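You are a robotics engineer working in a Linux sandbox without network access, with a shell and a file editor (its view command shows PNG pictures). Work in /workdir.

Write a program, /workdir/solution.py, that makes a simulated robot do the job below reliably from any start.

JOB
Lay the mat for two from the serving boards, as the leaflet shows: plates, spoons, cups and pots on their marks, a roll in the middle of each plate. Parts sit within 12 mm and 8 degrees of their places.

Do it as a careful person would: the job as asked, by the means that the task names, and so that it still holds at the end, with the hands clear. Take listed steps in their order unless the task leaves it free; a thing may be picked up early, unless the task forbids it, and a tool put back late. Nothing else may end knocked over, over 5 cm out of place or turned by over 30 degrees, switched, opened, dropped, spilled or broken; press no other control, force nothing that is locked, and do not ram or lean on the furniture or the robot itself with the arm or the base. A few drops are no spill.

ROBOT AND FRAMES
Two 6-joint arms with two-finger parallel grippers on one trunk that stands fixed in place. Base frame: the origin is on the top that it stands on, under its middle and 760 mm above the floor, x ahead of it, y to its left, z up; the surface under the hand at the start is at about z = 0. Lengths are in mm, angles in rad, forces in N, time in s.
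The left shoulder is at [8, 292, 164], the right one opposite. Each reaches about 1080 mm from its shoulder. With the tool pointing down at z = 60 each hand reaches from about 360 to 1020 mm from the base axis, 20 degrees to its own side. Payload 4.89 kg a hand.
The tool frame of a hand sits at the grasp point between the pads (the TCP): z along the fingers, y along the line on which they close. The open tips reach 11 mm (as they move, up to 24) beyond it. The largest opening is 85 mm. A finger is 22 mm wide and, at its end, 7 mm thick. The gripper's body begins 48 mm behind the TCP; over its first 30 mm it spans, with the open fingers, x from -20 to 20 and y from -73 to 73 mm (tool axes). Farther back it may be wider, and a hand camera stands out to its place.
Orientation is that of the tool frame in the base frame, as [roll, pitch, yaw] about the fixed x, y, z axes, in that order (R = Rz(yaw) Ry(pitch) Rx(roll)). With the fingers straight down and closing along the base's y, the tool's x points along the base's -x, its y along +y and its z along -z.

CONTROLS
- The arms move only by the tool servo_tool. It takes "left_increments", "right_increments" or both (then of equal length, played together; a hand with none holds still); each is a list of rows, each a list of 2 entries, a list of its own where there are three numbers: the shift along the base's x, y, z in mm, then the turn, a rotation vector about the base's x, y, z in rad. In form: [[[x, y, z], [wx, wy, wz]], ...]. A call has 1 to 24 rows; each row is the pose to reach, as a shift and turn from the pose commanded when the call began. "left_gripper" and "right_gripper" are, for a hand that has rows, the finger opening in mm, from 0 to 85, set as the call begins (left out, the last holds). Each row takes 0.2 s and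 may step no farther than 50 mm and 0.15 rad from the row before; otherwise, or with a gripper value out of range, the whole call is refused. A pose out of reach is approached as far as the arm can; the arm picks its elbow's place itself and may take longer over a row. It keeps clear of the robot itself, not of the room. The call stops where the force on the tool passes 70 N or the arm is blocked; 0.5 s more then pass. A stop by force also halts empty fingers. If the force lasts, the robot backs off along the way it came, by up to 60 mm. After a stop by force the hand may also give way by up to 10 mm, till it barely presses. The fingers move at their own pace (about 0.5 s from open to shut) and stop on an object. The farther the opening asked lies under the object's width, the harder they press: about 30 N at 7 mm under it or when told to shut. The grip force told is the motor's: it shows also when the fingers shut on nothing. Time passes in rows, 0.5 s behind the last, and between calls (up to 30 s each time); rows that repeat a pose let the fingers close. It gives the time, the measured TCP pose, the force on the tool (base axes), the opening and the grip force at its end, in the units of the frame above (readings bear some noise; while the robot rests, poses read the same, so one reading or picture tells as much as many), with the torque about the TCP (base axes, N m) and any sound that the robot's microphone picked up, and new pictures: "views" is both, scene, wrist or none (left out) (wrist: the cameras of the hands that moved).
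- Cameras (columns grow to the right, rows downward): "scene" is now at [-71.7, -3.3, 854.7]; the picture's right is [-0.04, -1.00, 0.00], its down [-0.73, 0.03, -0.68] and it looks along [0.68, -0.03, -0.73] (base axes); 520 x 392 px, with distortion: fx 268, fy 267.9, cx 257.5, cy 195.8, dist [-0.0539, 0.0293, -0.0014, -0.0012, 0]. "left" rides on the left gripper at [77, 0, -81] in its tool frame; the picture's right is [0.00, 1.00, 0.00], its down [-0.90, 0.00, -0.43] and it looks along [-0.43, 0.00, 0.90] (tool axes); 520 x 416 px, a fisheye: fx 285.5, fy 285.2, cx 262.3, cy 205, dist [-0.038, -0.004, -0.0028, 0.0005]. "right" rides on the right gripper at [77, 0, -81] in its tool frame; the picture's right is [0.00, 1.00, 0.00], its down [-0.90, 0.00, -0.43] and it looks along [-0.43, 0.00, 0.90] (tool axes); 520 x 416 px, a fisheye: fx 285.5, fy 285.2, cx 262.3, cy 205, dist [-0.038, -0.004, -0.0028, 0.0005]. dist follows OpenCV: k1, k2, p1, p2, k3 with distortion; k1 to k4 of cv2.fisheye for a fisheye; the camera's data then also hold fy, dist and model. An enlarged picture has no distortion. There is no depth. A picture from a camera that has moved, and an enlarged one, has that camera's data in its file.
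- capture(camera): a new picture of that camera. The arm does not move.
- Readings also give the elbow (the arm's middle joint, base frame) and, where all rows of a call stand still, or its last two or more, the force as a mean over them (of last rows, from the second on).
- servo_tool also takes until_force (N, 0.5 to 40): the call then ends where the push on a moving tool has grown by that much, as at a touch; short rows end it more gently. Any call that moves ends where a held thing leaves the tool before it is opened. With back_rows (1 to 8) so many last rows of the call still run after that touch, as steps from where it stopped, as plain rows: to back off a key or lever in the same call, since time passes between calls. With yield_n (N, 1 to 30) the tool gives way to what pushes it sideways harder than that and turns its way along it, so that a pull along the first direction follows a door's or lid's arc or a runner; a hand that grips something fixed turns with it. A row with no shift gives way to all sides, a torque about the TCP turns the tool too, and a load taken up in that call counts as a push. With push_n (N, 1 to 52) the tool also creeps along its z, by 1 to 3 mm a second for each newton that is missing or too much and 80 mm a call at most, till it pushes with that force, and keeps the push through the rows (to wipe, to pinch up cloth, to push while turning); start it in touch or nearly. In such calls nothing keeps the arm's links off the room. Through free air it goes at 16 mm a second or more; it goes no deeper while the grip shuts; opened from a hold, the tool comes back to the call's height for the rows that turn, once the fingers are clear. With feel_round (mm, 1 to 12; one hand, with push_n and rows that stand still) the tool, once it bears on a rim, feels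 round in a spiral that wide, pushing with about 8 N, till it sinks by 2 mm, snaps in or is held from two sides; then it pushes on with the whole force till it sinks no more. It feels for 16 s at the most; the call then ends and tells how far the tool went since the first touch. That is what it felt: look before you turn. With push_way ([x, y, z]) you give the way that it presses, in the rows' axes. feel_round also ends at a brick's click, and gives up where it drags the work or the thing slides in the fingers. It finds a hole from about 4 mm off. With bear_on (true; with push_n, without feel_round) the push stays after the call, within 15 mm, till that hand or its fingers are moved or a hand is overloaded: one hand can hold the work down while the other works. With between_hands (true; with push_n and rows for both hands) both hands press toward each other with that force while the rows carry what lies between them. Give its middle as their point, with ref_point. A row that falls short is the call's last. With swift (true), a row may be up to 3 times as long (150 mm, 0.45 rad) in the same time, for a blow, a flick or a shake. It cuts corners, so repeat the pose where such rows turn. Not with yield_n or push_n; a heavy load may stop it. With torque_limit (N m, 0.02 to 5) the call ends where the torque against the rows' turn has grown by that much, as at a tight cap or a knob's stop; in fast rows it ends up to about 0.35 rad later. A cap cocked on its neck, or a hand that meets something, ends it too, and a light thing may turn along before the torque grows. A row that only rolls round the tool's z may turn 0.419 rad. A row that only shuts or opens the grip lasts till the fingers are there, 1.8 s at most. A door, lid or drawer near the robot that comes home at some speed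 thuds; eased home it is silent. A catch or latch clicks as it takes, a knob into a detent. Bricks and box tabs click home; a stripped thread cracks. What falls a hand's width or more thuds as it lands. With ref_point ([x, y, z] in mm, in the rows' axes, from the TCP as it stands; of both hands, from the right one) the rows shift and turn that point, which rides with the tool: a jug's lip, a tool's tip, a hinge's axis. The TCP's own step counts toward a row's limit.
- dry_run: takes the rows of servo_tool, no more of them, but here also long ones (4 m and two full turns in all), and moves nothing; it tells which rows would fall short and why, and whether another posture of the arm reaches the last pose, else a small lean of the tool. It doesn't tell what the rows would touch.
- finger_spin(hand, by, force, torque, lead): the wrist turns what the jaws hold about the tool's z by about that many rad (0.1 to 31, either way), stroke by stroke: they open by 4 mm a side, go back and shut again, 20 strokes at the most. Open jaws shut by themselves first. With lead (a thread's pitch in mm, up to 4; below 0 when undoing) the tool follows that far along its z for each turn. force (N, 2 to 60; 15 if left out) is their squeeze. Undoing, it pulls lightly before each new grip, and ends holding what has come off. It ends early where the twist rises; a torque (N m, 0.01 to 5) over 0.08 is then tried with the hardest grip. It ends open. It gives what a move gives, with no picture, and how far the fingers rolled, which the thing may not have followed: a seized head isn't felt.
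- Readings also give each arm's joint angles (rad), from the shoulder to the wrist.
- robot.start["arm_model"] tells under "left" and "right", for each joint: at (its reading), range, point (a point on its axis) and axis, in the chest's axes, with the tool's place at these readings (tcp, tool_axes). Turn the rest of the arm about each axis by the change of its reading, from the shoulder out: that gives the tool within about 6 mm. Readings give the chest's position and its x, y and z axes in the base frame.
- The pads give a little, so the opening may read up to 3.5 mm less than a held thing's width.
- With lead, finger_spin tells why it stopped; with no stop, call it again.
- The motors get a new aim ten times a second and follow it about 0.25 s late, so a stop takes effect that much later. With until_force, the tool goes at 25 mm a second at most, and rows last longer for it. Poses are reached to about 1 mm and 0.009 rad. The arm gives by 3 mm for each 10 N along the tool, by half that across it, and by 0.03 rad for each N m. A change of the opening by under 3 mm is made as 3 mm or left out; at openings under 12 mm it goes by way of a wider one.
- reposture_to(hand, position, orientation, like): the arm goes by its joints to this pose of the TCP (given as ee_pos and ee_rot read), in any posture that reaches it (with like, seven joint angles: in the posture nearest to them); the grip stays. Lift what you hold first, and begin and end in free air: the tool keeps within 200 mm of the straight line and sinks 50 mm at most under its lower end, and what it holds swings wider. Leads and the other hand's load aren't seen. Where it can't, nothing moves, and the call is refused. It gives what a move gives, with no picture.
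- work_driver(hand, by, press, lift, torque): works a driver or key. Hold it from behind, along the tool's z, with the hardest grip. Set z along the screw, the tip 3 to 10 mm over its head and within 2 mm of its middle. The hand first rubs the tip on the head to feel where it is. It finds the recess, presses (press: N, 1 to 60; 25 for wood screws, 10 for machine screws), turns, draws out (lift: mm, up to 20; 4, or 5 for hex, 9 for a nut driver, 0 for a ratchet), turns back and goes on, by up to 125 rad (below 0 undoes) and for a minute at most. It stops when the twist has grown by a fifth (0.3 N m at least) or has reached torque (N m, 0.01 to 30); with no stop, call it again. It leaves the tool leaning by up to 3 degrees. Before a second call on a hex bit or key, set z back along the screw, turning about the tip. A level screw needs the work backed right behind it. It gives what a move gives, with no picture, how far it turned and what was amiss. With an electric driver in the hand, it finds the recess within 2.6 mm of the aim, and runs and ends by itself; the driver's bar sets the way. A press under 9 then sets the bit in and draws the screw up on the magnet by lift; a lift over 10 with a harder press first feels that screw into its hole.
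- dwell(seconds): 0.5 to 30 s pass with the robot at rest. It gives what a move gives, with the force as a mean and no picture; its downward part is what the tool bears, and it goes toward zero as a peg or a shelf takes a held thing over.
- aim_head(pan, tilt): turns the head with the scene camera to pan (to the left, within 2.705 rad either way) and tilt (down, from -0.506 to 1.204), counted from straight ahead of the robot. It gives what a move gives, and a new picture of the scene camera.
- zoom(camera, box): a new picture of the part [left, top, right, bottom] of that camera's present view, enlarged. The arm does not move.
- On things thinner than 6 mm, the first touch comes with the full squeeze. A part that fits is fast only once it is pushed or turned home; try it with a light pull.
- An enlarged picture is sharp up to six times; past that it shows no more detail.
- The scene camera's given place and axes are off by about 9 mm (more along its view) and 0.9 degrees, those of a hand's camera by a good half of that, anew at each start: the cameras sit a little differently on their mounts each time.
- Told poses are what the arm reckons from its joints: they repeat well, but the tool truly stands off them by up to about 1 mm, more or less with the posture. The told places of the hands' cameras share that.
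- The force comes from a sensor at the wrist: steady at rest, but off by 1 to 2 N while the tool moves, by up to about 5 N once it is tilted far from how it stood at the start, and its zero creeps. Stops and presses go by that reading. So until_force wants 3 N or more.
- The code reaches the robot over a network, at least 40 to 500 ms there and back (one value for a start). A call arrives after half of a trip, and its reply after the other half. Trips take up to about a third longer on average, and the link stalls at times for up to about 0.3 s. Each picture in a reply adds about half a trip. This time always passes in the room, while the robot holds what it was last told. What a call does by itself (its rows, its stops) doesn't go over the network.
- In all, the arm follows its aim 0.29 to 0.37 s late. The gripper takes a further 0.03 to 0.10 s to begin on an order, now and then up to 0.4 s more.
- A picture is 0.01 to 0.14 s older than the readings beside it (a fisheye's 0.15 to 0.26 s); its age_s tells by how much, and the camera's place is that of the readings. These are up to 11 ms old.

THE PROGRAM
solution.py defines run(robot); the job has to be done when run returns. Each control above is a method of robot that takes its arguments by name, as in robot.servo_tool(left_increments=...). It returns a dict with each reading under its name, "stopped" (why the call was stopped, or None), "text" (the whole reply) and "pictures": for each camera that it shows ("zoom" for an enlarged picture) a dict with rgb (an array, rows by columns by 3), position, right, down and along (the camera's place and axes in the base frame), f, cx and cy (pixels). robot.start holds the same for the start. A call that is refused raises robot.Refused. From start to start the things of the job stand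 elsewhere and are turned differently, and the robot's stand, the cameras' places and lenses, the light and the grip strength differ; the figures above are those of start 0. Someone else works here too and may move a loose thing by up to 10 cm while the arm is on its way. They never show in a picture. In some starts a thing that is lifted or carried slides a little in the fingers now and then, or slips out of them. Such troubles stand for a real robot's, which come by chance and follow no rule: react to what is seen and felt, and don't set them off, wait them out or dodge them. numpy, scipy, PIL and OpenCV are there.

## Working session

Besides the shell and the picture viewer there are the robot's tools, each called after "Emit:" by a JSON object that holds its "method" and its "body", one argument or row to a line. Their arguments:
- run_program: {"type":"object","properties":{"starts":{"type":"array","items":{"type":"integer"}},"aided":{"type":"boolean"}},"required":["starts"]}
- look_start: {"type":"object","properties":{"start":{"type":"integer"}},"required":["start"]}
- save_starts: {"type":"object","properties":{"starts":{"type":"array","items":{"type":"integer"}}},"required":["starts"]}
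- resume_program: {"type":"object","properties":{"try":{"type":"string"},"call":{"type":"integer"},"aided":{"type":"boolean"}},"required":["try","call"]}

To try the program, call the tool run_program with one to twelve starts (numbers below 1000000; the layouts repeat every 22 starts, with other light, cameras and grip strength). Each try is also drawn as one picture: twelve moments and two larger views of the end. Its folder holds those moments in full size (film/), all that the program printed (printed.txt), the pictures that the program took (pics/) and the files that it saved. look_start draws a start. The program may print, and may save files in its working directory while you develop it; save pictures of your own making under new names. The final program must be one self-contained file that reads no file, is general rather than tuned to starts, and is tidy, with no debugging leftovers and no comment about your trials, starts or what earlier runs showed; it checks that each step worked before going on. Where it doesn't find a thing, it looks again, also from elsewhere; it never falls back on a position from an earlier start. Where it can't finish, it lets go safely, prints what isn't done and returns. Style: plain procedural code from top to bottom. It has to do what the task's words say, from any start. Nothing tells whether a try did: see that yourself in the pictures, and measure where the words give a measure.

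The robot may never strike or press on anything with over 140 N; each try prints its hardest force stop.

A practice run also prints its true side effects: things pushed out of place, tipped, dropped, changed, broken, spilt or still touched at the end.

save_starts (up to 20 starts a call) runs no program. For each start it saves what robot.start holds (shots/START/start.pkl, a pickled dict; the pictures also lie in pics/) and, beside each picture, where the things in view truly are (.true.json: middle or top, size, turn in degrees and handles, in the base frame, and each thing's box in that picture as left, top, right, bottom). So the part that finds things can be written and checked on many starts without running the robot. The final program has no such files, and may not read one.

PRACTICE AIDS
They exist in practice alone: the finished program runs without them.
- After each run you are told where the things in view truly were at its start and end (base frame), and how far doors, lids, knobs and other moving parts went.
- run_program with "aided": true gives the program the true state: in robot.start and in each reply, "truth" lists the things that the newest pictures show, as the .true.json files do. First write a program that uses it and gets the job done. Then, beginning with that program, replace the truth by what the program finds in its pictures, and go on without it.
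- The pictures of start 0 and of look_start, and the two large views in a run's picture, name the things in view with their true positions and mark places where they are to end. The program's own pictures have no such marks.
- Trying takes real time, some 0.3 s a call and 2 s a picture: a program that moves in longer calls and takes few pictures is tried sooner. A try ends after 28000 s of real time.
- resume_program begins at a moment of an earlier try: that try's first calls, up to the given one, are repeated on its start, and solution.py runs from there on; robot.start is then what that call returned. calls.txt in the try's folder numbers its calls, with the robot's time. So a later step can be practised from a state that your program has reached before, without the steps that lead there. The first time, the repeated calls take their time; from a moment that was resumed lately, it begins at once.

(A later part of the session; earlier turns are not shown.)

View /workdir/v/ends.png

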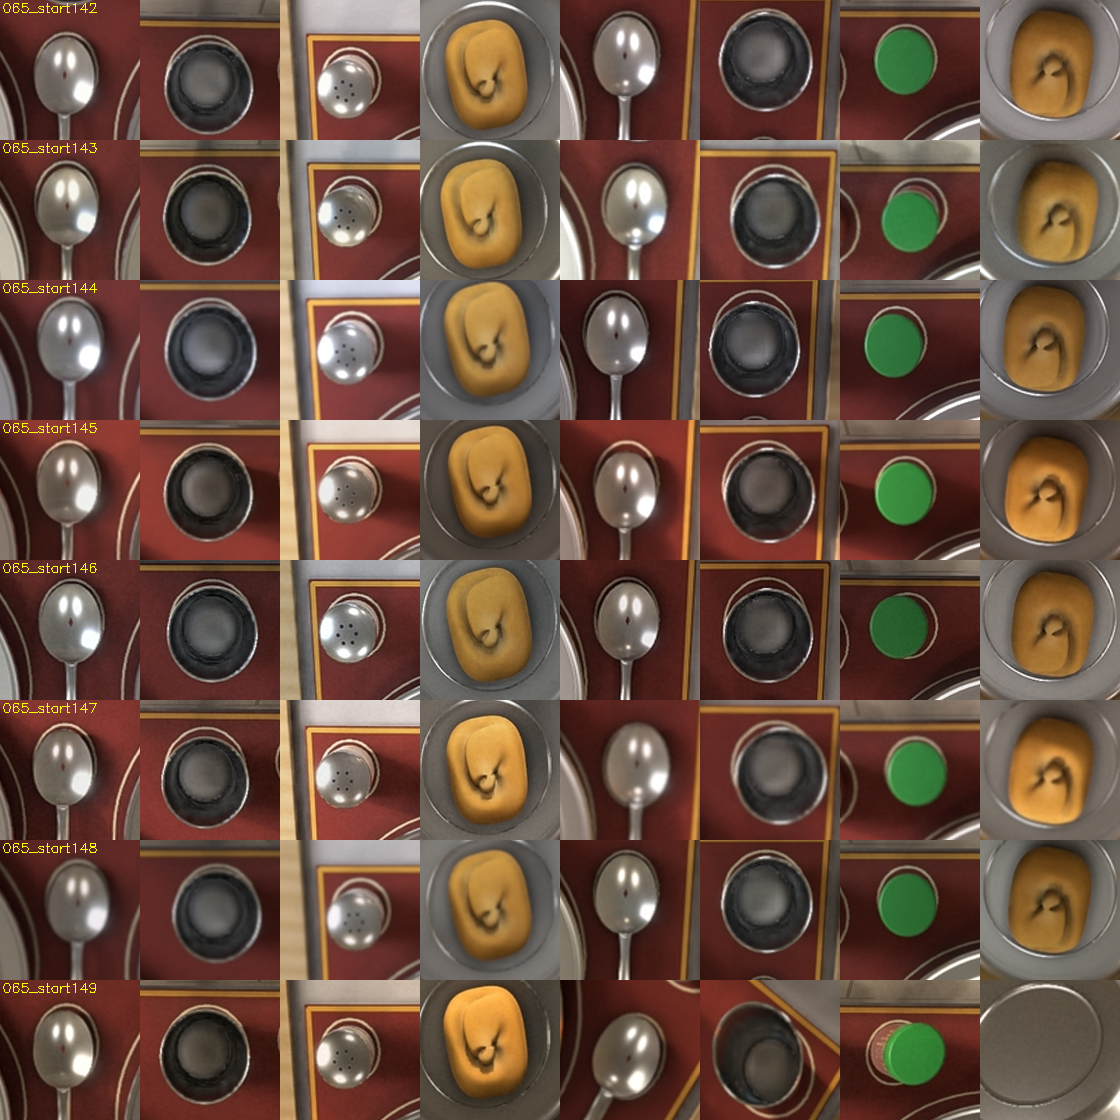

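Emit:
{"method": "run_program", "body": {
  "starts": [23,25,150,151,152,153,154,156,158,159,160]
}}

```text
start 23: the simulator could not run this start; take another

start 25: the simulator could not run this start; take another

start 150: the program ran to its end; ended at 1003 s after 378 calls; force stops 0; side effects: none; picture: runs/067_start150/film.png
truly, at the start (base frame, mm): dinner plate middle [675.0, -543.0, 22.0], turned 90.0 degrees; table spoon middle [705.0, -385.0, 16.0], turned 180.0 degrees; steel cup middle [874.0, -348.0, 43.0], turned 72.0 degrees; bread roll middle [911.0, -469.0, 25.0], turned 144.0 degrees; salt pot middle [852.0, -579.0, 45.0], turned 14.0 degrees; dinner plate middle [690.0, 463.0, 22.0], turned 90.0 degrees; table spoon middle [606.0, 258.0, 13.0], turned 35.0 degrees; steel cup middle [882.0, 283.0, 44.0], turned 14.0 degrees; bread roll middle [870.0, 400.0, 28.0], turned 180.0 degrees; toothpick pot middle [875.0, 552.0, 45.0], turned -168.0 degrees; table laying leaflet middle [535.0, -40.0, 143.0], turned 90.0 degrees; left serving board middle [725.0, -510.0, 4.0], turned 90.0 degrees; printed table mat middle [760.0, -40.0, 2.0], turned 90.0 degrees; toothpick tube middle [263.0, -211.0, 11.0], turned -44.0 degrees; toothpick middle [265.0, -214.0, 5.0], turned -133.0 degrees; toothpick middle [262.0, -212.0, 7.0], turned -133.0 degrees
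truly, at the end (base frame, mm): dinner plate middle [784.0, -225.0, 18.0], turned 91.0 degrees; table spoon middle [799.0, -76.0, 12.0], turned -179.0 degrees; steel cup middle [653.0, -76.0, 40.0], turned 100.0 degrees; bread roll middle [783.0, -224.0, 27.0], turned 91.0 degrees; salt pot middle [640.0, -316.0, 41.0], turned 37.0 degrees; dinner plate middle [787.0, 82.0, 18.0], turned 135.0 degrees; table spoon middle [799.0, 224.0, 12.0], turned 180.0 degrees; steel cup middle [651.0, 222.0, 40.0], turned 2.0 degrees; bread roll middle [785.0, 81.0, 27.0], turned 90.0 degrees; toothpick pot middle [642.0, 1.0, 41.0], turned 167.0 degrees; left serving board middle [725.0, -510.0, 4.0], turned 90.0 degrees; right serving board middle [740.0, 430.0, 4.0], turned 90.0 degrees
the mat is laid

start 151: the program ran to its end; ended at 781 s after 351 calls; force stops 0; side effects: none; picture: runs/067_start151/film.png
truly, at the start (base frame, mm): dinner plate middle [647.0, -567.0, 22.0], turned -81.0 degrees; table spoon middle [700.0, -387.0, 16.0], turned -180.0 degrees; steel cup middle [850.0, -396.0, 44.0], turned 90.0 degrees; bread roll middle [851.0, -481.0, 28.0], turned -180.0 degrees; salt pot middle [836.0, -637.0, 45.0], turned 32.0 degrees; dinner plate middle [690.0, 463.0, 22.0], turned 90.0 degrees; table spoon middle [669.0, 276.0, 13.0], turned -169.0 degrees; steel cup middle [900.0, 281.0, 44.0], turned -38.0 degrees; bread roll middle [870.0, 400.0, 28.0], turned 180.0 degrees; toothpick pot middle [855.0, 543.0, 45.0], turned -65.0 degrees; table laying leaflet middle [535.0, -40.0, 143.0], turned 90.0 degrees; printed table mat middle [760.0, -40.0, 2.0], turned 90.0 degrees; left serving board middle [721.0, -512.0, 4.0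], turned 90.0 degrees; right serving board middle [740.0, 430.0, 4.0], turned 90.0 degrees; red cloth middle [408.0, -651.0, 13.0], its own corners [[357.0, -520.0, 3.0], [330.0, -669.0, 6.0], [351.0, -742.0, 23.0], [466.0, -549.0, 21.0]], 51% lying open
truly, at the end (base frame, mm): dinner plate middle [785.0, -225.0, 18.0], turned -97.0 degrees; table spoon middle [799.0, -76.0, 12.0], turned -180.0 degrees; steel cup middle [653.0, -76.0, 40.0], turned 121.0 degrees; bread roll middle [785.0, -223.0, 27.0], turned 90.0 degrees; salt pot middle [642.0, -316.0, 41.0], turned 46.0 degrees; dinner plate middle [790.0, 81.0, 18.0], turned 122.0 degrees; table spoon middle [799.0, 224.0, 12.0], turned -180.0 degrees; steel cup middle [652.0, 224.0, 40.0], turned -37.0 degrees; bread roll middle [789.0, 81.0, 27.0], turned 89.0 degrees; toothpick pot middle [642.0, -1.0, 41.0], turned -91.0 degrees; left serving board middle [721.0, -512.0, 4.0], turned 90.0 degrees; right serving board middle [740.0, 430.0, 4.0], turned 90.0 degrees
the mat is laid

start 152: the simulator could not run this start; take another

start 153: the program ran to its end; ended at 1358 s after 608 calls; force stops 0; side effects: none; picture: runs/067_start153/film.png
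truly, at the start (base frame, mm): dinner plate middle [713.0, -583.0, 22.0], turned 82.0 degrees; table spoon middle [736.0, -327.0, 14.0], turned -82.0 degrees; steel cup middle [852.0, -362.0, 44.0], turned -39.0 degrees; bread roll middle [906.0, -473.0, 26.0], turned 92.0 degrees; salt pot middle [883.0, -564.0, 45.0], turned -10.0 degrees; dinner plate middle [690.0, 463.0, 22.0], turned 90.0 degrees; table spoon middle [720.0, 305.0, 16.0], turned 180.0 degrees; steel cup middle [883.0, 294.0, 44.0], turned -13.0 degrees; bread roll middle [897.0, 392.0, 28.0], turned -3.0 degrees; toothpick pot middle [853.0, 536.0, 45.0], turned -125.0 degrees; table laying leaflet middle [535.0, -40.0, 143.0], turned 90.0 degrees; printed table mat middle [760.0, -40.0, 2.0], turned 90.0 degrees; left serving board middle [725.0, -510.0, 4.0], turned 90.0 degrees; right serving board middle [740.0, 430.0, 4.0], turned 90.0 degrees; red cloth middle [408.0, -651.0, 13.0], its own corners [[357.0, -520.0, 3.0], [331.0, -669.0, 6.0], [351.0, -742.0, 23.0], [466.0, -549.0, 21.0]], 51% lying open
truly, at the end (base frame, mm): dinner plate middle [787.0, -225.0, 18.0], turned 96.0 degrees; table spoon middle [799.0, -76.0, 12.0], turned 180.0 degrees; steel cup middle [652.0, -76.0, 40.0], turned -18.0 degrees; bread roll middle [782.0, -223.0, 27.0], turned 92.0 degrees; salt pot middle [641.0, -315.0, 41.0], turned 5.0 degrees; dinner plate middle [782.0, 81.0, 18.0], turned -14.0 degrees; table spoon middle [799.0, 224.0, 12.0], turned 180.0 degrees; steel cup middle [651.0, 222.0, 40.0], turned -22.0 degrees; bread roll middle [783.0, 82.0, 27.0], turned 91.0 degrees; toothpick pot middle [642.0, -1.0, 41.0], turned -160.0 degrees; orange flask middle [600.0, 655.0, 124.0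], turned -90.0 degrees; left serving board middle [725.0, -510.0, 4.0], turned 90.0 degrees; right serving board middle [740.0, 430.0, 4.0], turned 90.0 degrees; red cloth middle [408.0, -651.0, 13.0], its own corners [[357.0, -520.0, 3.0], [331.0, -669.0, 6.0], [351.0, -742.0, 23.0], [466.0, -549.0, 21.0]], 51% lying open
the right hand was held up on its way (stopped in row 14 (right hand): the held thing left the tool; the commanded pose is now the measured one); looking again
the left hand was held up on its way (stopped in row 7 (left hand): the held thing left the tool; the commanded pose is now the measured one); looking again
the left hand was held up on its way (stopped in row 8 (left hand): the held thing left the tool; the commanded pose is now the measured one); looking again
the mat is laid

start 154: the program ran to its end; ended at 777 s after 348 calls; force stops 0; side effects: none; picture: runs/067_start154/film.png
truly, at the start (base frame, mm): dinner plate middle [666.0, -550.0, 22.0], turned 90.0 degrees; table spoon middle [642.0, -387.0, 16.0], turned -7.0 degrees; steel cup middle [854.0, -560.0, 44.0], turned 164.0 degrees; bread roll middle [845.0, -485.0, 28.0], turned -180.0 degrees; salt pot middle [817.0, -645.0, 45.0], turned 102.0 degrees; dinner plate middle [638.0, 477.0, 22.0], turned 178.0 degrees; table spoon middle [720.0, 305.0, 16.0], turned 180.0 degrees; steel cup middle [883.0, 263.0, 42.0], turned -164.0 degrees; bread roll middle [870.0, 400.0, 28.0], turned 180.0 degrees; toothpick pot middle [798.0, 410.0, 45.0], turned 174.0 degrees; table laying leaflet middle [535.0, -40.0, 143.0], turned 90.0 degrees; red cloth middle [408.0, -651.0, 13.0], its own corners [[357.0, -520.0, 3.0], [330.0, -669.0, 6.0], [351.0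, -742.0, 23.0], [466.0, -549.0, 21.0]], 51% lying open; spoon middle [425.0, -875.0, 8.0], turned 90.0 degrees; steel plate middle [109.0, -655.0, 19.0], turned -90.0 degrees; steel plate middle [109.0, -655.0, 14.0], turned -90.0 degrees; printed table mat middle [760.0, -40.0, 2.0], turned 90.0 degrees
truly, at the end (base frame, mm): dinner plate middle [787.0, -226.0, 18.0], turned 104.0 degrees; table spoon middle [796.0, -76.0, 12.0], turned 180.0 degrees; steel cup middle [650.0, -76.0, 40.0], turned -147.0 degrees; bread roll middle [785.0, -226.0, 27.0], turned 90.0 degrees; salt pot middle [642.0, -317.0, 41.0], turned 124.0 degrees; dinner plate middle [788.0, 76.0, 18.0], turned -122.0 degrees; table spoon middle [799.0, 224.0, 12.0], turned -180.0 degrees; steel cup middle [651.0, 226.0, 40.0], turned -167.0 degrees; bread roll middle [787.0, 76.0, 27.0], turned 90.0 degrees; toothpick pot middle [642.0, -1.0, 41.0], turned 144.0 degrees; left serving board middle [716.0, -516.0, 4.0], turned 90.0 degrees; right serving board middle [740.0, 430.0, 4.0], turned 90.0 degrees; red cloth middle [408.0, -651.0, 13.0], its own corners [[357.0, -520.0, 3.0], [330.0, -669.0, 6.0], [351.0, -742.0, 23.0], [466.0, -549.0, 21.0]], 51% lying open
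the spoon is not where it was seen; looking again
the mat is laid

start 156: the program ran to its end; ended at 1084 s after 471 calls; force stops 0; side effects: none; picture: runs/067_start156/film.png
truly, at the start (base frame, mm): dinner plate middle [650.0, -559.0, 22.0], turned 89.0 degrees; table spoon middle [688.0, -343.0, 11.0], turned -4.0 degrees; steel cup middle [810.0, -650.0, 44.0], turned -2.0 degrees; bread roll middle [881.0, -511.0, 26.0], turned 97.0 degrees; salt pot middle [796.0, -398.0, 45.0], turned 110.0 degrees; dinner plate middle [690.0, 463.0, 22.0], turned 90.0 degrees; table spoon middle [722.0, 278.0, 14.0], turned 9.0 degrees; steel cup middle [886.0, 298.0, 44.0], turned 113.0 degrees; bread roll middle [870.0, 400.0, 28.0], turned 180.0 degrees; toothpick pot middle [852.0, 465.0, 45.0], turned -64.0 degrees; left serving board middle [701.0, -527.0, 4.0], turned 89.0 degrees; table laying leaflet middle [535.0, -40.0, 143.0], turned 90.0 degrees; bag of rolls middle [253.0, 80.0, 30.0]; printed table mat middle [760.0, -40.0, 2.0], turned 90.0 degrees; red cloth middle [408.0, -651.0, 13.0], its own corners [[357.0, -520.0, 3.0], [330.0, -669.0, 6.0], [351.0, -742.0, 23.0], [466.0, -549.0, 21.0]], 51% lying open; pot holder middle [292.0, 287.0, 9.0]
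truly, at the end (base frame, mm): dinner plate middle [785.0, -224.0, 18.0], turned 89.0 degrees; table spoon middle [799.0, -76.0, 12.0], turned -180.0 degrees; steel cup middle [653.0, -76.0, 40.0], turned 39.0 degrees; bread roll middle [787.0, -224.0, 27.0], turned 87.0 degrees; salt pot middle [641.0, -317.0, 41.0], turned 115.0 degrees; dinner plate middle [786.0, 74.0, 18.0], turned -1.0 degrees; table spoon middle [798.0, 225.0, 12.0], turned 180.0 degrees; steel cup middle [652.0, 222.0, 40.0], turned 106.0 degrees; bread roll middle [786.0, 77.0, 27.0], turned 90.0 degrees; toothpick pot middle [642.0, 0.0, 41.0], turned -66.0 degrees; left serving board middle [701.0, -527.0, 4.0], turned 89.0 degrees; right serving board middle [740.0, 430.0, 4.0], turned 90.0 degrees; red cloth middle [408.0, -651.0, 13.0], its own corners [[357.0, -520.0, 3.0], [330.0, -669.0, 6.0], [351.0, -742.0, 23.0], [466.0, -549.0, 21.0]], 51% lying open
the cup is not where it was seen; looking again
the right hand was held up on its way (stopped in row 7 (right hand): the held thing left the tool; the commanded pose is now the measured one); looking again
the mat is laid

start 158: the program ran to its end; ended at 697 s after 310 calls; force stops 0; side effects: none; picture: runs/067_start158/film.png
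truly, at the start (base frame, mm): dinner plate middle [675.0, -493.0, 22.0], turned 90.0 degrees; table spoon middle [705.0, -335.0, 16.0], turned 180.0 degrees; steel cup middle [855.0, -345.0, 44.0], turned 90.0 degrees; bread roll middle [855.0, -430.0, 28.0], turned -180.0 degrees; salt pot middle [847.0, -528.0, 45.0], turned 57.0 degrees; dinner plate middle [688.0, 527.0, 22.0], turned 89.0 degrees; table spoon middle [715.0, 368.0, 16.0], turned 179.0 degrees; steel cup middle [865.0, 635.0, 44.0], turned -132.0 degrees; bread roll middle [878.0, 390.0, 28.0], turned 104.0 degrees; toothpick pot middle [888.0, 535.0, 45.0], turned -16.0 degrees; table laying leaflet middle [535.0, 10.0, 143.0], turned 90.0 degrees; left serving board middle [725.0, -460.0, 4.0], turned 90.0 degrees; printed table mat middle [760.0, 10.0, 2.0], turned 90.0 degrees; bag of snacks middle [296.0, -46.0, 32.0]; bag of rolls middle [253.0, 130.0, 30.0]; pot holder middle [292.0, 337.0, 9.0]
truly, at the end (base frame, mm): dinner plate middle [784.0, -176.0, 18.0], turned 90.0 degrees; table spoon middle [799.0, -26.0, 12.0], turned 180.0 degrees; steel cup middle [652.0, -26.0, 40.0], turned 133.0 degrees; bread roll middle [786.0, -173.0, 27.0], turned 92.0 degrees; salt pot middle [643.0, -267.0, 41.0], turned 75.0 degrees; dinner plate middle [790.0, 125.0, 18.0], turned -16.0 degrees; table spoon middle [798.0, 273.0, 12.0], turned 180.0 degrees; steel cup middle [655.0, 275.0, 40.0], turned -161.0 degrees; bread roll middle [788.0, 127.0, 27.0], turned 87.0 degrees; toothpick pot middle [643.0, 50.0, 41.0], turned -6.0 degrees; orange flask middle [600.0, 705.0, 124.0], turned -90.0 degrees; left serving board middle [725.0, -460.0, 4.0], turned 90.0 degrees; right serving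 board middle [737.0, 493.0, 4.0], turned 89.0 degrees
the mat is laid

start 159: the program ran to its end; ended at 811 s after 343 calls; force stops 0; side effects: none; picture: runs/067_start159/film.png
truly, at the start (base frame, mm): dinner plate middle [646.0, -544.0, 22.0], turned -87.0 degrees; table spoon middle [691.0, -337.0, 14.0], turned -41.0 degrees; steel cup middle [829.0, -376.0, 44.0], turned -138.0 degrees; bread roll middle [882.0, -514.0, 28.0], turned -70.0 degrees; salt pot middle [847.0, -606.0, 45.0], turned -81.0 degrees; dinner plate middle [669.0, 461.0, 22.0], turned 3.0 degrees; table spoon middle [720.0, 305.0, 16.0], turned 180.0 degrees; steel cup middle [894.0, 267.0, 43.0], turned 179.0 degrees; bread roll middle [894.0, 413.0, 28.0], turned 138.0 degrees; toothpick pot middle [862.0, 534.0, 45.0], turned -93.0 degrees; table laying leaflet middle [535.0, -40.0, 143.0], turned 90.0 degrees; red cloth middle [408.0, -651.0, 13.0], its own corners [[357.0, -520.0, 3.0], [330.0, -669.0, 6.0], [351.0, -742.0, 23.0], [466.0, -549.0, 21.0]], 51% lying open; spoon middle [425.0, -875.0, 8.0], turned 90.0 degrees; steel plate middle [109.0, -655.0, 19.0], turned -90.0 degrees; steel plate middle [109.0, -655.0, 14.0], turned -90.0 degrees; printed table mat middle [760.0, -40.0, 2.0], turned 90.0 degrees
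truly, at the end (base frame, mm): dinner plate middle [788.0, -226.0, 18.0], turned -73.0 degrees; table spoon middle [796.0, -76.0, 12.0], turned 180.0 degrees; steel cup middle [654.0, -76.0, 40.0], turned -114.0 degrees; bread roll middle [785.0, -223.0, 27.0], turned 90.0 degrees; salt pot middle [641.0, -317.0, 41.0], turned -55.0 degrees; dinner plate middle [784.0, 82.0, 18.0], turned -101.0 degrees; table spoon middle [799.0, 225.0, 12.0], turned -180.0 degrees; steel cup middle [651.0, 226.0, 40.0], turned 174.0 degrees; bread roll middle [785.0, 79.0, 27.0], turned 89.0 degrees; toothpick pot middle [642.0, 0.0, 41.0], turned -118.0 degrees; left serving board middle [725.0, -510.0, 4.0], turned 90.0 degrees; right serving board middle [740.0, 430.0, 4.0], turned 90.0 degrees; red cloth middle [408.0, -651.0, 13.0], its own corners [[357.0, -520.0, 3.0], [330.0, -669.0, 6.0], [351.0, -742.0, 23.0], [466.0, -549.0, 21.0]], 51% lying open
the mat is laid

start 160: the program ran to its end; ended at 911 s after 382 calls; force stops 0; side effects: none; picture: runs/067_start160/film.png
truly, at the start (base frame, mm): dinner plate middle [675.0, -543.0, 22.0], turned 90.0 degrees; table spoon middle [705.0, -385.0, 16.0], turned 180.0 degrees; steel cup middle [877.0, -349.0, 43.0], turned -83.0 degrees; bread roll middle [855.0, -480.0, 28.0], turned 180.0 degrees; salt pot middle [892.0, -584.0, 45.0], turned 75.0 degrees; dinner plate middle [690.0, 463.0, 22.0], turned 90.0 degrees; table spoon middle [618.0, 274.0, 13.0], turned 14.0 degrees; steel cup middle [847.0, 272.0, 43.0], turned 77.0 degrees; bread roll middle [889.0, 369.0, 28.0], turned -140.0 degrees; toothpick pot middle [876.0, 555.0, 45.0], turned 65.0 degrees; table laying leaflet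 middle [535.0, -40.0, 143.0], turned 90.0 degrees; left serving board middle [725.0, -510.0, 4.0], turned 90.0 degrees; right serving board middle [740.0, 430.0, 4.0], turned 90.0 degrees; printed table mat middle [760.0, -40.0, 2.0], turned 90.0 degrees; red cloth middle [408.0, -651.0, 13.0], its own corners [[357.0, -520.0, 3.0], [330.0, -669.0, 6.0], [351.0, -742.0, 23.0], [466.0, -549.0, 21.0]], 51% lying open
truly, at the end (base frame, mm): dinner plate middle [786.0, -225.0, 18.0], turned 91.0 degrees; table spoon middle [798.0, -77.0, 12.0], turned -179.0 degrees; steel cup middle [652.0, -75.0, 40.0], turned -110.0 degrees; bread roll middle [786.0, -223.0, 27.0], turned 91.0 degrees; salt pot middle [641.0, -317.0, 41.0], turned 88.0 degrees; dinner plate middle [787.0, 80.0, 18.0], turned 135.0 degrees; table spoon middle [800.0, 224.0, 12.0], turned -179.0 degrees; steel cup middle [653.0, 227.0, 40.0], turned 77.0 degrees; bread roll middle [787.0, 80.0, 27.0], turned 91.0 degrees; toothpick pot middle [643.0, -1.0, 41.0], turned 47.0 degrees; left serving board middle [725.0, -510.0, 4.0], turned 90.0 degrees; right serving board middle [740.0, 430.0, 4.0], turned 90.0 degrees
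the mat is laid
```

```bash
cd /workdir && python dev/ends2.py '067_*'; md5sum solution.py
```

```text
d0487d631ae7b4d4ab40e1e75b685946  solution.py
```

View /workdir/v/ends.png

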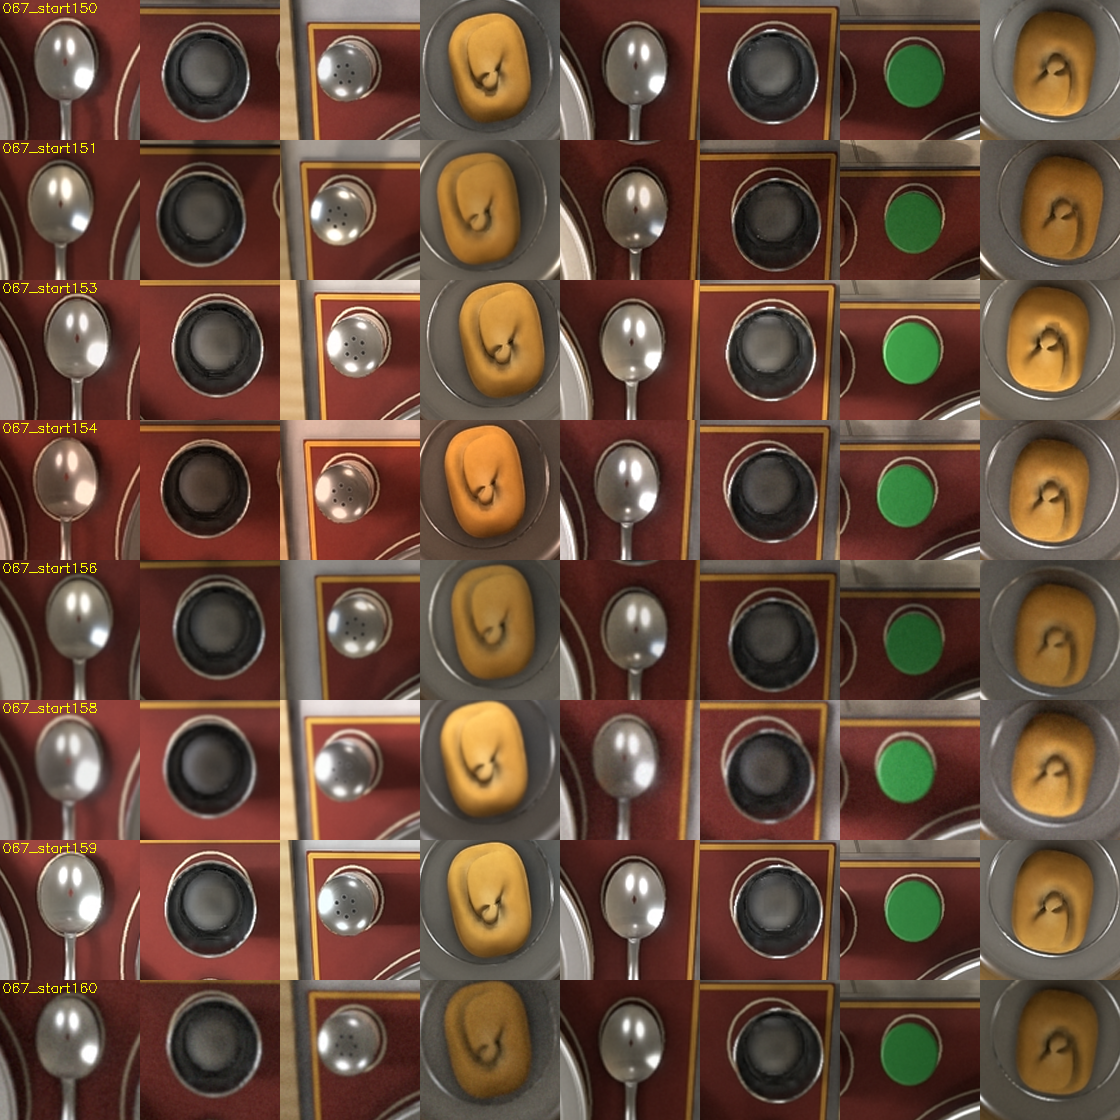

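Emit:
{"method": "run_program", "body": {
  "starts": [45,47,111,113,161,162,163,164,165,166,167,168]
}}

```text
start 45: the simulator could not run this start; take another

start 47: the simulator could not run this start; take another

start 111: the program ran to its end; ended at 927 s after 411 calls; force stops 0; side effects: none; picture: runs/068_start111/film.png
truly, at the start (base frame, mm): dinner plate middle [675.0, -493.0, 22.0], turned 90.0 degrees; table spoon middle [705.0, -335.0, 16.0], turned 180.0 degrees; steel cup middle [855.0, -345.0, 44.0], turned 90.0 degrees; bread roll middle [855.0, -430.0, 28.0], turned -180.0 degrees; salt pot middle [855.0, -542.0, 45.0], turned 62.0 degrees; dinner plate middle [690.0, 513.0, 22.0], turned 90.0 degrees; table spoon middle [676.0, 333.0, 14.0], turned 173.0 degrees; steel cup middle [876.0, 318.0, 43.0], turned -128.0 degrees; bread roll middle [919.0, 435.0, 27.0], turned 5.0 degrees; toothpick pot middle [845.0, 510.0, 45.0], turned -179.0 degrees; table laying leaflet middle [535.0, 10.0, 143.0], turned 90.0 degrees; left serving board middle [725.0, -460.0, 4.0], turned 90.0 degrees; printed table mat middle [760.0, 10.0, 2.0], turned 90.0 degrees; right serving board middle [740.0, 480.0, 4.0], turned 90.0 degrees
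truly, at the end (base frame, mm): dinner plate middle [784.0, -175.0, 18.0], turned 74.0 degrees; table spoon middle [799.0, -28.0, 12.0], turned 180.0 degrees; steel cup middle [650.0, -26.0, 40.0], turned 120.0 degrees; bread roll middle [785.0, -174.0, 27.0], turned 90.0 degrees; salt pot middle [642.0, -268.0, 41.0], turned 92.0 degrees; dinner plate middle [787.0, 130.0, 18.0], turned -73.0 degrees; table spoon middle [799.0, 273.0, 12.0], turned -179.0 degrees; steel cup middle [653.0, 276.0, 40.0], turned -132.0 degrees; bread roll middle [787.0, 128.0, 27.0], turned 89.0 degrees; toothpick pot middle [642.0, 47.0, 41.0], turned 146.0 degrees; left serving board middle [725.0, -460.0, 4.0], turned 90.0 degrees; right serving board middle [740.0, 480.0, 4.0], turned 90.0 degrees
the right hand was held up on its way (stopped in row 10 (right hand): the held thing left the tool; the commanded pose is now the measured one); looking again
the mat is laid

start 113: the program ran to its end; ended at 965 s after 372 calls; force stops 0; side effects: none; picture: runs/068_start113/film.png
truly, at the start (base frame, mm): dinner plate middle [668.0, -499.0, 22.0], turned 88.0 degrees; table spoon middle [703.0, -341.0, 16.0], turned 178.0 degrees; steel cup middle [890.0, -357.0, 44.0], turned -174.0 degrees; bread roll middle [850.0, -441.0, 28.0], turned 178.0 degrees; salt pot middle [864.0, -570.0, 45.0], turned 140.0 degrees; dinner plate middle [690.0, 513.0, 22.0], turned 90.0 degrees; table spoon middle [720.0, 355.0, 16.0], turned 180.0 degrees; steel cup middle [888.0, 323.0, 43.0], turned 88.0 degrees; bread roll middle [897.0, 434.0, 28.0], turned -77.0 degrees; toothpick pot middle [892.0, 548.0, 45.0], turned 28.0 degrees; table laying leaflet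 middle [538.0, 7.0, 143.0], turned 90.0 degrees; left serving board middle [719.0, -467.0, 4.0], turned 88.0 degrees; printed table mat middle [760.0, 10.0, 2.0], turned 90.0 degrees; bag of rolls middle [253.0, 130.0, 30.0]; bag of snacks middle [296.0, -46.0, 32.0]; pot holder middle [292.0, 337.0, 9.0]
truly, at the end (base frame, mm): dinner plate middle [789.0, -171.0, 18.0], turned 163.0 degrees; table spoon middle [799.0, -26.0, 12.0], turned -180.0 degrees; steel cup middle [652.0, -26.0, 40.0], turned -121.0 degrees; bread roll middle [787.0, -171.0, 27.0], turned 91.0 degrees; salt pot middle [641.0, -266.0, 41.0], turned 158.0 degrees; dinner plate middle [785.0, 132.0, 18.0], turned -71.0 degrees; table spoon middle [798.0, 274.0, 12.0], turned -180.0 degrees; steel cup middle [652.0, 275.0, 40.0], turned 91.0 degrees; bread roll middle [785.0, 131.0, 27.0], turned 90.0 degrees; toothpick pot middle [642.0, 50.0, 41.0], turned -10.0 degrees; left serving board middle [719.0, -467.0, 4.0], turned 88.0 degrees; right serving board middle [740.0, 480.0, 4.0], turned 90.0 degrees; red cloth middle [408.0, -601.0, 13.0], its own corners [[357.0, -470.0, 3.0], [331.0, -619.0, 6.0], [351.0, -692.0, 23.0], [466.0, -499.0, 21.0]], 51% lying open
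the plate is not where it was seen; looking again
the mat is laid

start 161: the program ran to its end; ended at 914 s after 378 calls; force stops 0; side effects: none; picture: runs/068_start161/film.png
truly, at the start (base frame, mm): dinner plate middle [675.0, -543.0, 22.0], turned 90.0 degrees; table spoon middle [724.0, -324.0, 14.0], turned -68.0 degrees; steel cup middle [883.0, -368.0, 44.0], turned -157.0 degrees; bread roll middle [855.0, -480.0, 28.0], turned 180.0 degrees; salt pot middle [850.0, -546.0, 45.0], turned 175.0 degrees; dinner plate middle [690.0, 463.0, 22.0], turned 90.0 degrees; table spoon middle [720.0, 305.0, 16.0], turned 180.0 degrees; steel cup middle [906.0, 308.0, 44.0], turned -113.0 degrees; bread roll middle [919.0, 434.0, 27.0], turned 13.0 degrees; toothpick pot middle [860.0, 515.0, 45.0], turned 53.0 degrees; table laying leaflet middle [535.0, -40.0, 143.0], turned 90.0 degrees; left serving board middle [725.0, -510.0, 4.0], turned 90.0 degrees; printed table mat middle [760.0, -40.0, 2.0], turned 90.0 degrees; bag of rolls middle [253.0, 80.0, 30.0]; bag of snacks middle [296.0, -96.0, 32.0]
truly, at the end (base frame, mm): dinner plate middle [786.0, -224.0, 18.0], turned 105.0 degrees; table spoon middle [799.0, -76.0, 12.0], turned 180.0 degrees; steel cup middle [651.0, -77.0, 40.0], turned -137.0 degrees; bread roll middle [785.0, -224.0, 27.0], turned 91.0 degrees; salt pot middle [643.0, -317.0, 41.0], turned 180.0 degrees; dinner plate middle [785.0, 79.0, 18.0], turned -15.0 degrees; table spoon middle [799.0, 223.0, 12.0], turned -180.0 degrees; steel cup middle [653.0, 223.0, 40.0], turned -119.0 degrees; bread roll middle [786.0, 78.0, 27.0], turned 91.0 degrees; toothpick pot middle [642.0, -1.0, 41.0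], turned 26.0 degrees; left serving board middle [725.0, -510.0, 4.0], turned 90.0 degrees; right serving board middle [740.0, 430.0, 4.0], turned 90.0 degrees
the right hand was held up on its way (stopped in row 21 (right hand): the held thing left the tool; the commanded pose is now the measured one); looking again
the mat is laid

start 162: the program ran to its end; ended at 1053 s after 468 calls; force stops 0; side effects: none; picture: runs/068_start162/film.png
truly, at the start (base frame, mm): dinner plate middle [675.0, -643.0, 22.0], turned 90.0 degrees; table spoon middle [705.0, -485.0, 16.0], turned 180.0 degrees; steel cup middle [853.0, -478.0, 44.0], turned -171.0 degrees; bread roll middle [850.0, -731.0, 28.0], turned 89.0 degrees; salt pot middle [887.0, -653.0, 45.0], turned -98.0 degrees; dinner plate middle [690.0, 363.0, 22.0], turned 90.0 degrees; table spoon middle [705.0, 196.0, 16.0], turned -5.0 degrees; steel cup middle [893.0, 201.0, 44.0], turned -180.0 degrees; bread roll middle [866.0, 347.0, 28.0], turned -16.0 degrees; toothpick pot middle [858.0, 472.0, 45.0], turned -11.0 degrees; table laying leaflet middle [535.0, -140.0, 143.0], turned 90.0 degrees; toothpick tube middle [263.0, -311.0, 11.0], turned -44.0 degrees; lid middle [249.0, -326.0, 11.0], turned -44.0 degrees; printed table mat middle [760.0, -140.0, 2.0], turned 90.0 degrees; left serving board middle [725.0, -610.0, 4.0], turned 90.0 degrees; bag of snacks middle [296.0, -196.0, 32.0]
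truly, at the end (base frame, mm): dinner plate middle [790.0, -318.0, 18.0], turned 90.0 degrees; table spoon middle [799.0, -175.0, 12.0], turned -180.0 degrees; steel cup middle [651.0, -175.0, 40.0], turned -142.0 degrees; bread roll middle [788.0, -320.0, 27.0], turned 89.0 degrees; salt pot middle [642.0, -418.0, 41.0], turned -77.0 degrees; dinner plate middle [788.0, -26.0, 18.0], turned -15.0 degrees; table spoon middle [800.0, 124.0, 12.0], turned 180.0 degrees; steel cup middle [654.0, 125.0, 40.0], turned 168.0 degrees; bread roll middle [788.0, -24.0, 27.0], turned 90.0 degrees; toothpick pot middle [641.0, -102.0, 41.0], turned -55.0 degrees; orange flask middle [600.0, 555.0, 124.0], turned -90.0 degrees; left serving board middle [725.0, -610.0, 4.0], turned 90.0 degrees; right serving board middle [740.0, 330.0, 4.0], turned 90.0 degrees
the toothpick pot is not where it was seen; looking again
the roll is not where it was seen; looking again
the mat is laid

start 163: the program ran to its end; ended at 1102 s after 425 calls; force stops 0; side effects: none; picture: runs/068_start163/film.png
truly, at the start (base frame, mm): dinner plate middle [650.0, -627.0, 22.0], turned -175.0 degrees; table spoon middle [704.0, -354.0, 14.0], turned -7.0 degrees; steel cup middle [884.0, -366.0, 44.0], turned 127.0 degrees; bread roll middle [866.0, -481.0, 28.0], turned 2.0 degrees; salt pot middle [886.0, -604.0, 45.0], turned 113.0 degrees; dinner plate middle [690.0, 463.0, 22.0], turned 90.0 degrees; table spoon middle [718.0, 276.0, 13.0], turned -17.0 degrees; steel cup middle [880.0, 293.0, 44.0], turned 178.0 degrees; bread roll middle [920.0, 400.0, 26.0], turned -86.0 degrees; toothpick pot middle [870.0, 480.0, 45.0], turned 90.0 degrees; table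 laying leaflet middle [535.0, -40.0, 143.0], turned 90.0 degrees; printed table mat middle [760.0, -40.0, 2.0], turned 90.0 degrees; left serving board middle [725.0, -510.0, 4.0], turned 90.0 degrees; bag of rolls middle [253.0, 80.0, 30.0]; pot holder middle [292.0, 287.0, 9.0]; bag of snacks middle [296.0, -96.0, 32.0]
truly, at the end (base frame, mm): dinner plate middle [787.0, -225.0, 18.0], turned -145.0 degrees; table spoon middle [799.0, -77.0, 12.0], turned 180.0 degrees; steel cup middle [652.0, -77.0, 40.0], turned 157.0 degrees; bread roll middle [788.0, -224.0, 27.0], turned 91.0 degrees; salt pot middle [642.0, -318.0, 41.0], turned 138.0 degrees; dinner plate middle [785.0, 78.0, 18.0], turned -15.0 degrees; table spoon middle [799.0, 223.0, 12.0], turned -180.0 degrees; steel cup middle [652.0, 223.0, 40.0], turned 169.0 degrees; bread roll middle [789.0, 77.0, 27.0], turned 87.0 degrees; toothpick pot middle [642.0, -1.0, 41.0], turned 76.0 degrees; left serving board middle [725.0, -510.0, 4.0], turned 90.0 degrees; right serving board middle [740.0, 430.0, 4.0], turned 90.0 degrees; drinking bottle middle [570.0, 785.0, 117.0], turned -90.0 degrees
the mat is laid

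start 164: the program ran to its end; ended at 1130 s after 454 calls; force stops 0; side effects: none; picture: runs/068_start164/film.png
truly, at the start (base frame, mm): dinner plate middle [645.0, -608.0, 22.0], turned 88.0 degrees; table spoon middle [761.0, -380.0, 14.0], turned -82.0 degrees; steel cup middle [894.0, -366.0, 44.0], turned 80.0 degrees; bread roll middle [855.0, -480.0, 28.0], turned 180.0 degrees; salt pot middle [876.0, -600.0, 45.0], turned 116.0 degrees; dinner plate middle [620.0, 458.0, 22.0], turned 0.0 degrees; table spoon middle [720.0, 305.0, 16.0], turned 180.0 degrees; steel cup middle [582.0, 225.0, 25.0], turned 156.0 degrees; bread roll middle [806.0, 505.0, 28.0], turned -27.0 degrees; toothpick pot middle [787.0, 407.0, 45.0], turned -88.0 degrees; table laying leaflet middle [535.0, -40.0, 143.0], turned 90.0 degrees; printed table mat middle [760.0, -40.0, 2.0], turned 90.0 degrees; left serving board middle [725.0, -510.0, 4.0], turned 90.0 degrees; bag of rolls middle [253.0, 80.0, 30.0]; bag of snacks middle [296.0, -96.0, 32.0]; toothpick tube middle [263.0, -211.0, 11.0], turned -44.0 degrees
truly, at the end (base frame, mm): dinner plate middle [785.0, -224.0, 18.0], turned 104.0 degrees; table spoon middle [797.0, -76.0, 12.0], turned -179.0 degrees; steel cup middle [651.0, -76.0, 40.0], turned 104.0 degrees; bread roll middle [785.0, -222.0, 27.0], turned 90.0 degrees; salt pot middle [642.0, -316.0, 41.0], turned 132.0 degrees; dinner plate middle [788.0, 78.0, 18.0], turned 30.0 degrees; table spoon middle [798.0, 225.0, 12.0], turned -180.0 degrees; steel cup middle [650.0, 223.0, 40.0], turned 40.0 degrees; bread roll middle [787.0, 79.0, 27.0], turned 91.0 degrees; toothpick pot middle [643.0, 0.0, 41.0],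 turned -107.0 degrees; orange flask middle [600.0, 655.0, 124.0], turned -90.0 degrees; left serving board middle [725.0, -510.0, 4.0], turned 90.0 degrees; right serving board middle [740.0, 430.0, 4.0], turned 90.0 degrees; drinking bottle middle [570.0, 785.0, 117.0], turned -90.0 degrees
the mat is laid

start 165: the program ran to its end; ended at 935 s after 406 calls; force stops 0; side effects: none; picture: runs/068_start165/film.png
truly, at the start (base frame, mm): dinner plate middle [665.0, -663.0, 22.0], turned 170.0 degrees; table spoon middle [643.0, -482.0, 16.0], turned -1.0 degrees; steel cup middle [883.0, -481.0, 44.0], turned 2.0 degrees; bread roll middle [884.0, -596.0, 28.0], turned -159.0 degrees; salt pot middle [799.0, -489.0, 45.0], turned -106.0 degrees; dinner plate middle [690.0, 363.0, 22.0], turned 90.0 degrees; table spoon middle [702.0, 142.0, 14.0], turned 114.0 degrees; steel cup middle [872.0, 198.0, 44.0], turned 174.0 degrees; bread roll middle [903.0, 301.0, 28.0], turned -11.0 degrees; toothpick pot middle [801.0, 182.0, 45.0], turned 166.0 degrees; table laying leaflet middle [535.0, -140.0, 143.0], turned 90.0 degrees; left serving board middle [720.0, -614.0, 4.0], turned 89.0 degrees; toothpick tube middle [263.0, -311.0, 11.0], turned -44.0 degrees; bag of snacks middle [296.0, -196.0, 32.0]; toothpick middle [265.0, -314.0, 5.0], turned -133.0 degrees; printed table mat middle [760.0, -140.0, 2.0], turned 90.0 degrees
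truly, at the end (base frame, mm): dinner plate middle [783.0, -324.0, 18.0], turned 145.0 degrees; table spoon middle [798.0, -175.0, 12.0], turned 180.0 degrees; steel cup middle [652.0, -175.0, 40.0], turned 15.0 degrees; bread roll middle [784.0, -323.0, 27.0], turned 90.0 degrees; salt pot middle [642.0, -416.0, 41.0], turned -99.0 degrees; dinner plate middle [786.0, -21.0, 18.0], turned 150.0 degrees; table spoon middle [800.0, 125.0, 12.0], turned 180.0 degrees; steel cup middle [651.0, 123.0, 40.0], turned 173.0 degrees; bread roll middle [786.0, -20.0, 27.0], turned 92.0 degrees; toothpick pot middle [642.0, -100.0, 41.0], turned 150.0 degrees; orange flask middle [600.0, 555.0, 124.0], turned -90.0 degrees; left serving board middle [720.0, -614.0, 4.0], turned 89.0 degrees; right serving board middle [740.0, 330.0, 4.0], turned 90.0 degrees
the right hand was held up on its way (stopped in row 14 (right hand): the held thing left the tool; the commanded pose is now the measured one); looking again
the mat is laid

start 166: the program ran to its end; ended at 904 s after 422 calls; force stops 0; side effects: none; picture: runs/068_start166/film.png
truly, at the start (base frame, mm): dinner plate middle [675.0, -543.0, 22.0], turned 90.0 degrees; table spoon middle [705.0, -385.0, 16.0], turned 180.0 degrees; steel cup middle [874.0, -349.0, 43.0], turned 76.0 degrees; bread roll middle [855.0, -480.0, 28.0], turned 180.0 degrees; salt pot middle [847.0, -637.0, 45.0], turned 111.0 degrees; dinner plate middle [690.0, 463.0, 22.0], turned 90.0 degrees; table spoon middle [692.0, 246.0, 14.0], turned 109.0 degrees; steel cup middle [882.0, 302.0, 44.0], turned 95.0 degrees; bread roll middle [925.0, 448.0, 25.0], turned -78.0 degrees; toothpick pot middle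 [857.0, 545.0, 45.0], turned -130.0 degrees; table laying leaflet middle [535.0, -40.0, 143.0], turned 90.0 degrees; printed table mat middle [760.0, -40.0, 2.0], turned 90.0 degrees; left serving board middle [725.0, -510.0, 4.0], turned 90.0 degrees; right serving board middle [740.0, 430.0, 4.0], turned 90.0 degrees; bag of snacks middle [296.0, -96.0, 32.0]; bag of rolls middle [253.0, 80.0, 30.0]
truly, at the end (base frame, mm): dinner plate middle [785.0, -226.0, 18.0], turned 92.0 degrees; table spoon middle [798.0, -75.0, 12.0], turned 179.0 degrees; steel cup middle [652.0, -76.0, 40.0], turned 116.0 degrees; bread roll middle [786.0, -223.0, 27.0], turned 89.0 degrees; salt pot middle [642.0, -317.0, 41.0], turned 126.0 degrees; dinner plate middle [789.0, 82.0, 18.0], turned 63.0 degrees; table spoon middle [799.0, 224.0, 12.0], turned 179.0 degrees; steel cup middle [652.0, 223.0, 40.0], turned 86.0 degrees; bread roll middle [792.0, 80.0, 27.0], turned 89.0 degrees; toothpick pot middle [643.0, -1.0, 41.0], turned -162.0 degrees; left serving board middle [725.0, -510.0, 4.0], turned 90.0 degrees; right serving board middle [740.0, 430.0, 4.0], turned 90.0 degrees; drinking bottle middle [570.0, 785.0, 117.0], turned -90.0 degrees
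the plate is not where it was seen; looking again
the mat is laid

start 167: the program ran to its end; ended at 818 s after 390 calls; force stops 0; side effects: none; picture: runs/068_start167/film.png
truly, at the start (base frame, mm): dinner plate middle [675.0, -543.0, 22.0], turned 90.0 degrees; table spoon middle [644.0, -335.0, 13.0], turned -41.0 degrees; steel cup middle [877.0, -366.0, 44.0], turned 23.0 degrees; bread roll middle [855.0, -480.0, 28.0], turned -180.0 degrees; salt pot middle [773.0, -374.0, 45.0], turned -20.0 degrees; dinner plate middle [690.0, 463.0, 22.0], turned 90.0 degrees; table spoon middle [676.0, 276.0, 13.0], turned -162.0 degrees; steel cup middle [899.0, 282.0, 44.0], turned 145.0 degrees; bread roll middle [869.0, 422.0, 28.0], turned -177.0 degrees; toothpick pot middle [891.0, 558.0, 45.0], turned -169.0 degrees; table laying leaflet middle [535.0, -40.0, 143.0], turned 90.0 degrees; left serving board middle [725.0, -510.0, 4.0], turned 90.0 degrees; pot holder middle [292.0, 287.0, 9.0]; bag of rolls middle [253.0, 80.0, 30.0]; red cloth middle [408.0, -651.0, 13.0], its own corners [[357.0, -520.0, 3.0], [331.0, -669.0, 6.0], [351.0, -742.0, 23.0], [466.0, -549.0, 21.0]], 51% lying open
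truly, at the end (base frame, mm): dinner plate middle [787.0, -219.0, 18.0], turned 105.0 degrees; table spoon middle [799.0, -77.0, 12.0], turned 180.0 degrees; steel cup middle [651.0, -77.0, 40.0], turned 50.0 degrees; bread roll middle [786.0, -222.0, 27.0], turned 91.0 degrees; salt pot middle [642.0, -317.0, 41.0], turned -21.0 degrees; dinner plate middle [789.0, 81.0, 18.0], turned 121.0 degrees; table spoon middle [798.0, 224.0, 12.0], turned 180.0 degrees; steel cup middle [653.0, 224.0, 40.0], turned 142.0 degrees; bread roll middle [788.0, 79.0, 27.0], turned 90.0 degrees; toothpick pot middle [643.0, 0.0, 41.0], turned 160.0 degrees; left serving board middle [725.0, -510.0, 4.0], turned 90.0 degrees; right serving board middle [740.0, 430.0, 4.0], turned 90.0 degrees; red cloth middle [408.0, -651.0, 13.0], its own corners [[357.0, -520.0, 3.0], [331.0, -669.0, 6.0], [351.0, -742.0, 23.0], [466.0, -549.0, 21.0]], 51% lying open
the left hand was held up on its way (stopped in row 12 (left hand): the held thing left the tool; the commanded pose is now the measured one); looking again
the mat is laid

start 168: the program ran to its end; ended at 751 s after 335 calls; force stops 0; side effects: none; picture: runs/068_start168/film.png
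truly, at the start (base frame, mm): dinner plate middle [675.0, -543.0, 22.0], turned 90.0 degrees; table spoon middle [705.0, -385.0, 16.0], turned 180.0 degrees; steel cup middle [842.0, -343.0, 42.0], turned 0.0 degrees; bread roll middle [908.0, -477.0, 26.0], turned 145.0 degrees; salt pot middle [859.0, -643.0, 45.0], turned -48.0 degrees; dinner plate middle [618.0, 484.0, 22.0], turned -3.0 degrees; table spoon middle [689.0, 316.0, 16.0], turned 179.0 degrees; steel cup middle [862.0, 315.0, 44.0], turned -3.0 degrees; bread roll middle [862.0, 486.0, 28.0], turned -168.0 degrees; toothpick pot middle [856.0, 560.0, 45.0], turned 60.0 degrees; table laying leaflet middle [535.0, -40.0, 143.0], turned 90.0 degrees; bag of rolls middle [253.0, 80.0, 30.0]; printed table mat middle [760.0, -40.0, 2.0], turned 90.0 degrees; pot holder middle [292.0, 287.0, 9.0]; left serving board middle [725.0, -510.0, 4.0], turned 90.0 degrees; bag of snacks middle [296.0, -96.0, 32.0]
truly, at the end (base frame, mm): dinner plate middle [786.0, -226.0, 18.0], turned 91.0 degrees; table spoon middle [798.0, -76.0, 12.0], turned 180.0 degrees; steel cup middle [652.0, -77.0, 40.0], turned 22.0 degrees; bread roll middle [784.0, -225.0, 27.0], turned 92.0 degrees; salt pot middle [641.0, -317.0, 41.0], turned -33.0 degrees; dinner plate middle [785.0, 82.0, 18.0], turned 57.0 degrees; table spoon middle [799.0, 224.0, 12.0], turned -180.0 degrees; steel cup middle [653.0, 222.0, 40.0], turned -16.0 degrees; bread roll middle [785.0, 79.0, 27.0], turned 90.0 degrees; toothpick pot middle [642.0, -3.0, 41.0], turned 61.0 degrees; right serving board middle [712.0, 441.0, 4.0], turned 89.0 degrees; left serving board middle [725.0, -510.0, 4.0], turned 90.0 degrees; red cloth middle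 [408.0, -651.0, 13.0], its own corners [[357.0, -520.0, 3.0], [330.0, -669.0, 6.0], [351.0, -742.0, 23.0], [466.0, -549.0, 21.0]], 51% lying open
the mat is laid
```

```bash
cd /workdir && python dev/ends2.py '068_*'; md5sum solution.py runs/067_start150/solution.py runs/068_start168/solution.py; awk 'length>120' solution.py | wc -l; grep -c "open(\|_log\|truth" solution.py
```

```text
d0487d631ae7b4d4ab40e1e75b685946  solution.py
d0487d631ae7b4d4ab40e1e75b685946  runs/067_start150/solution.py
d0487d631ae7b4d4ab40e1e75b685946  runs/068_start168/solution.py
0
0
```

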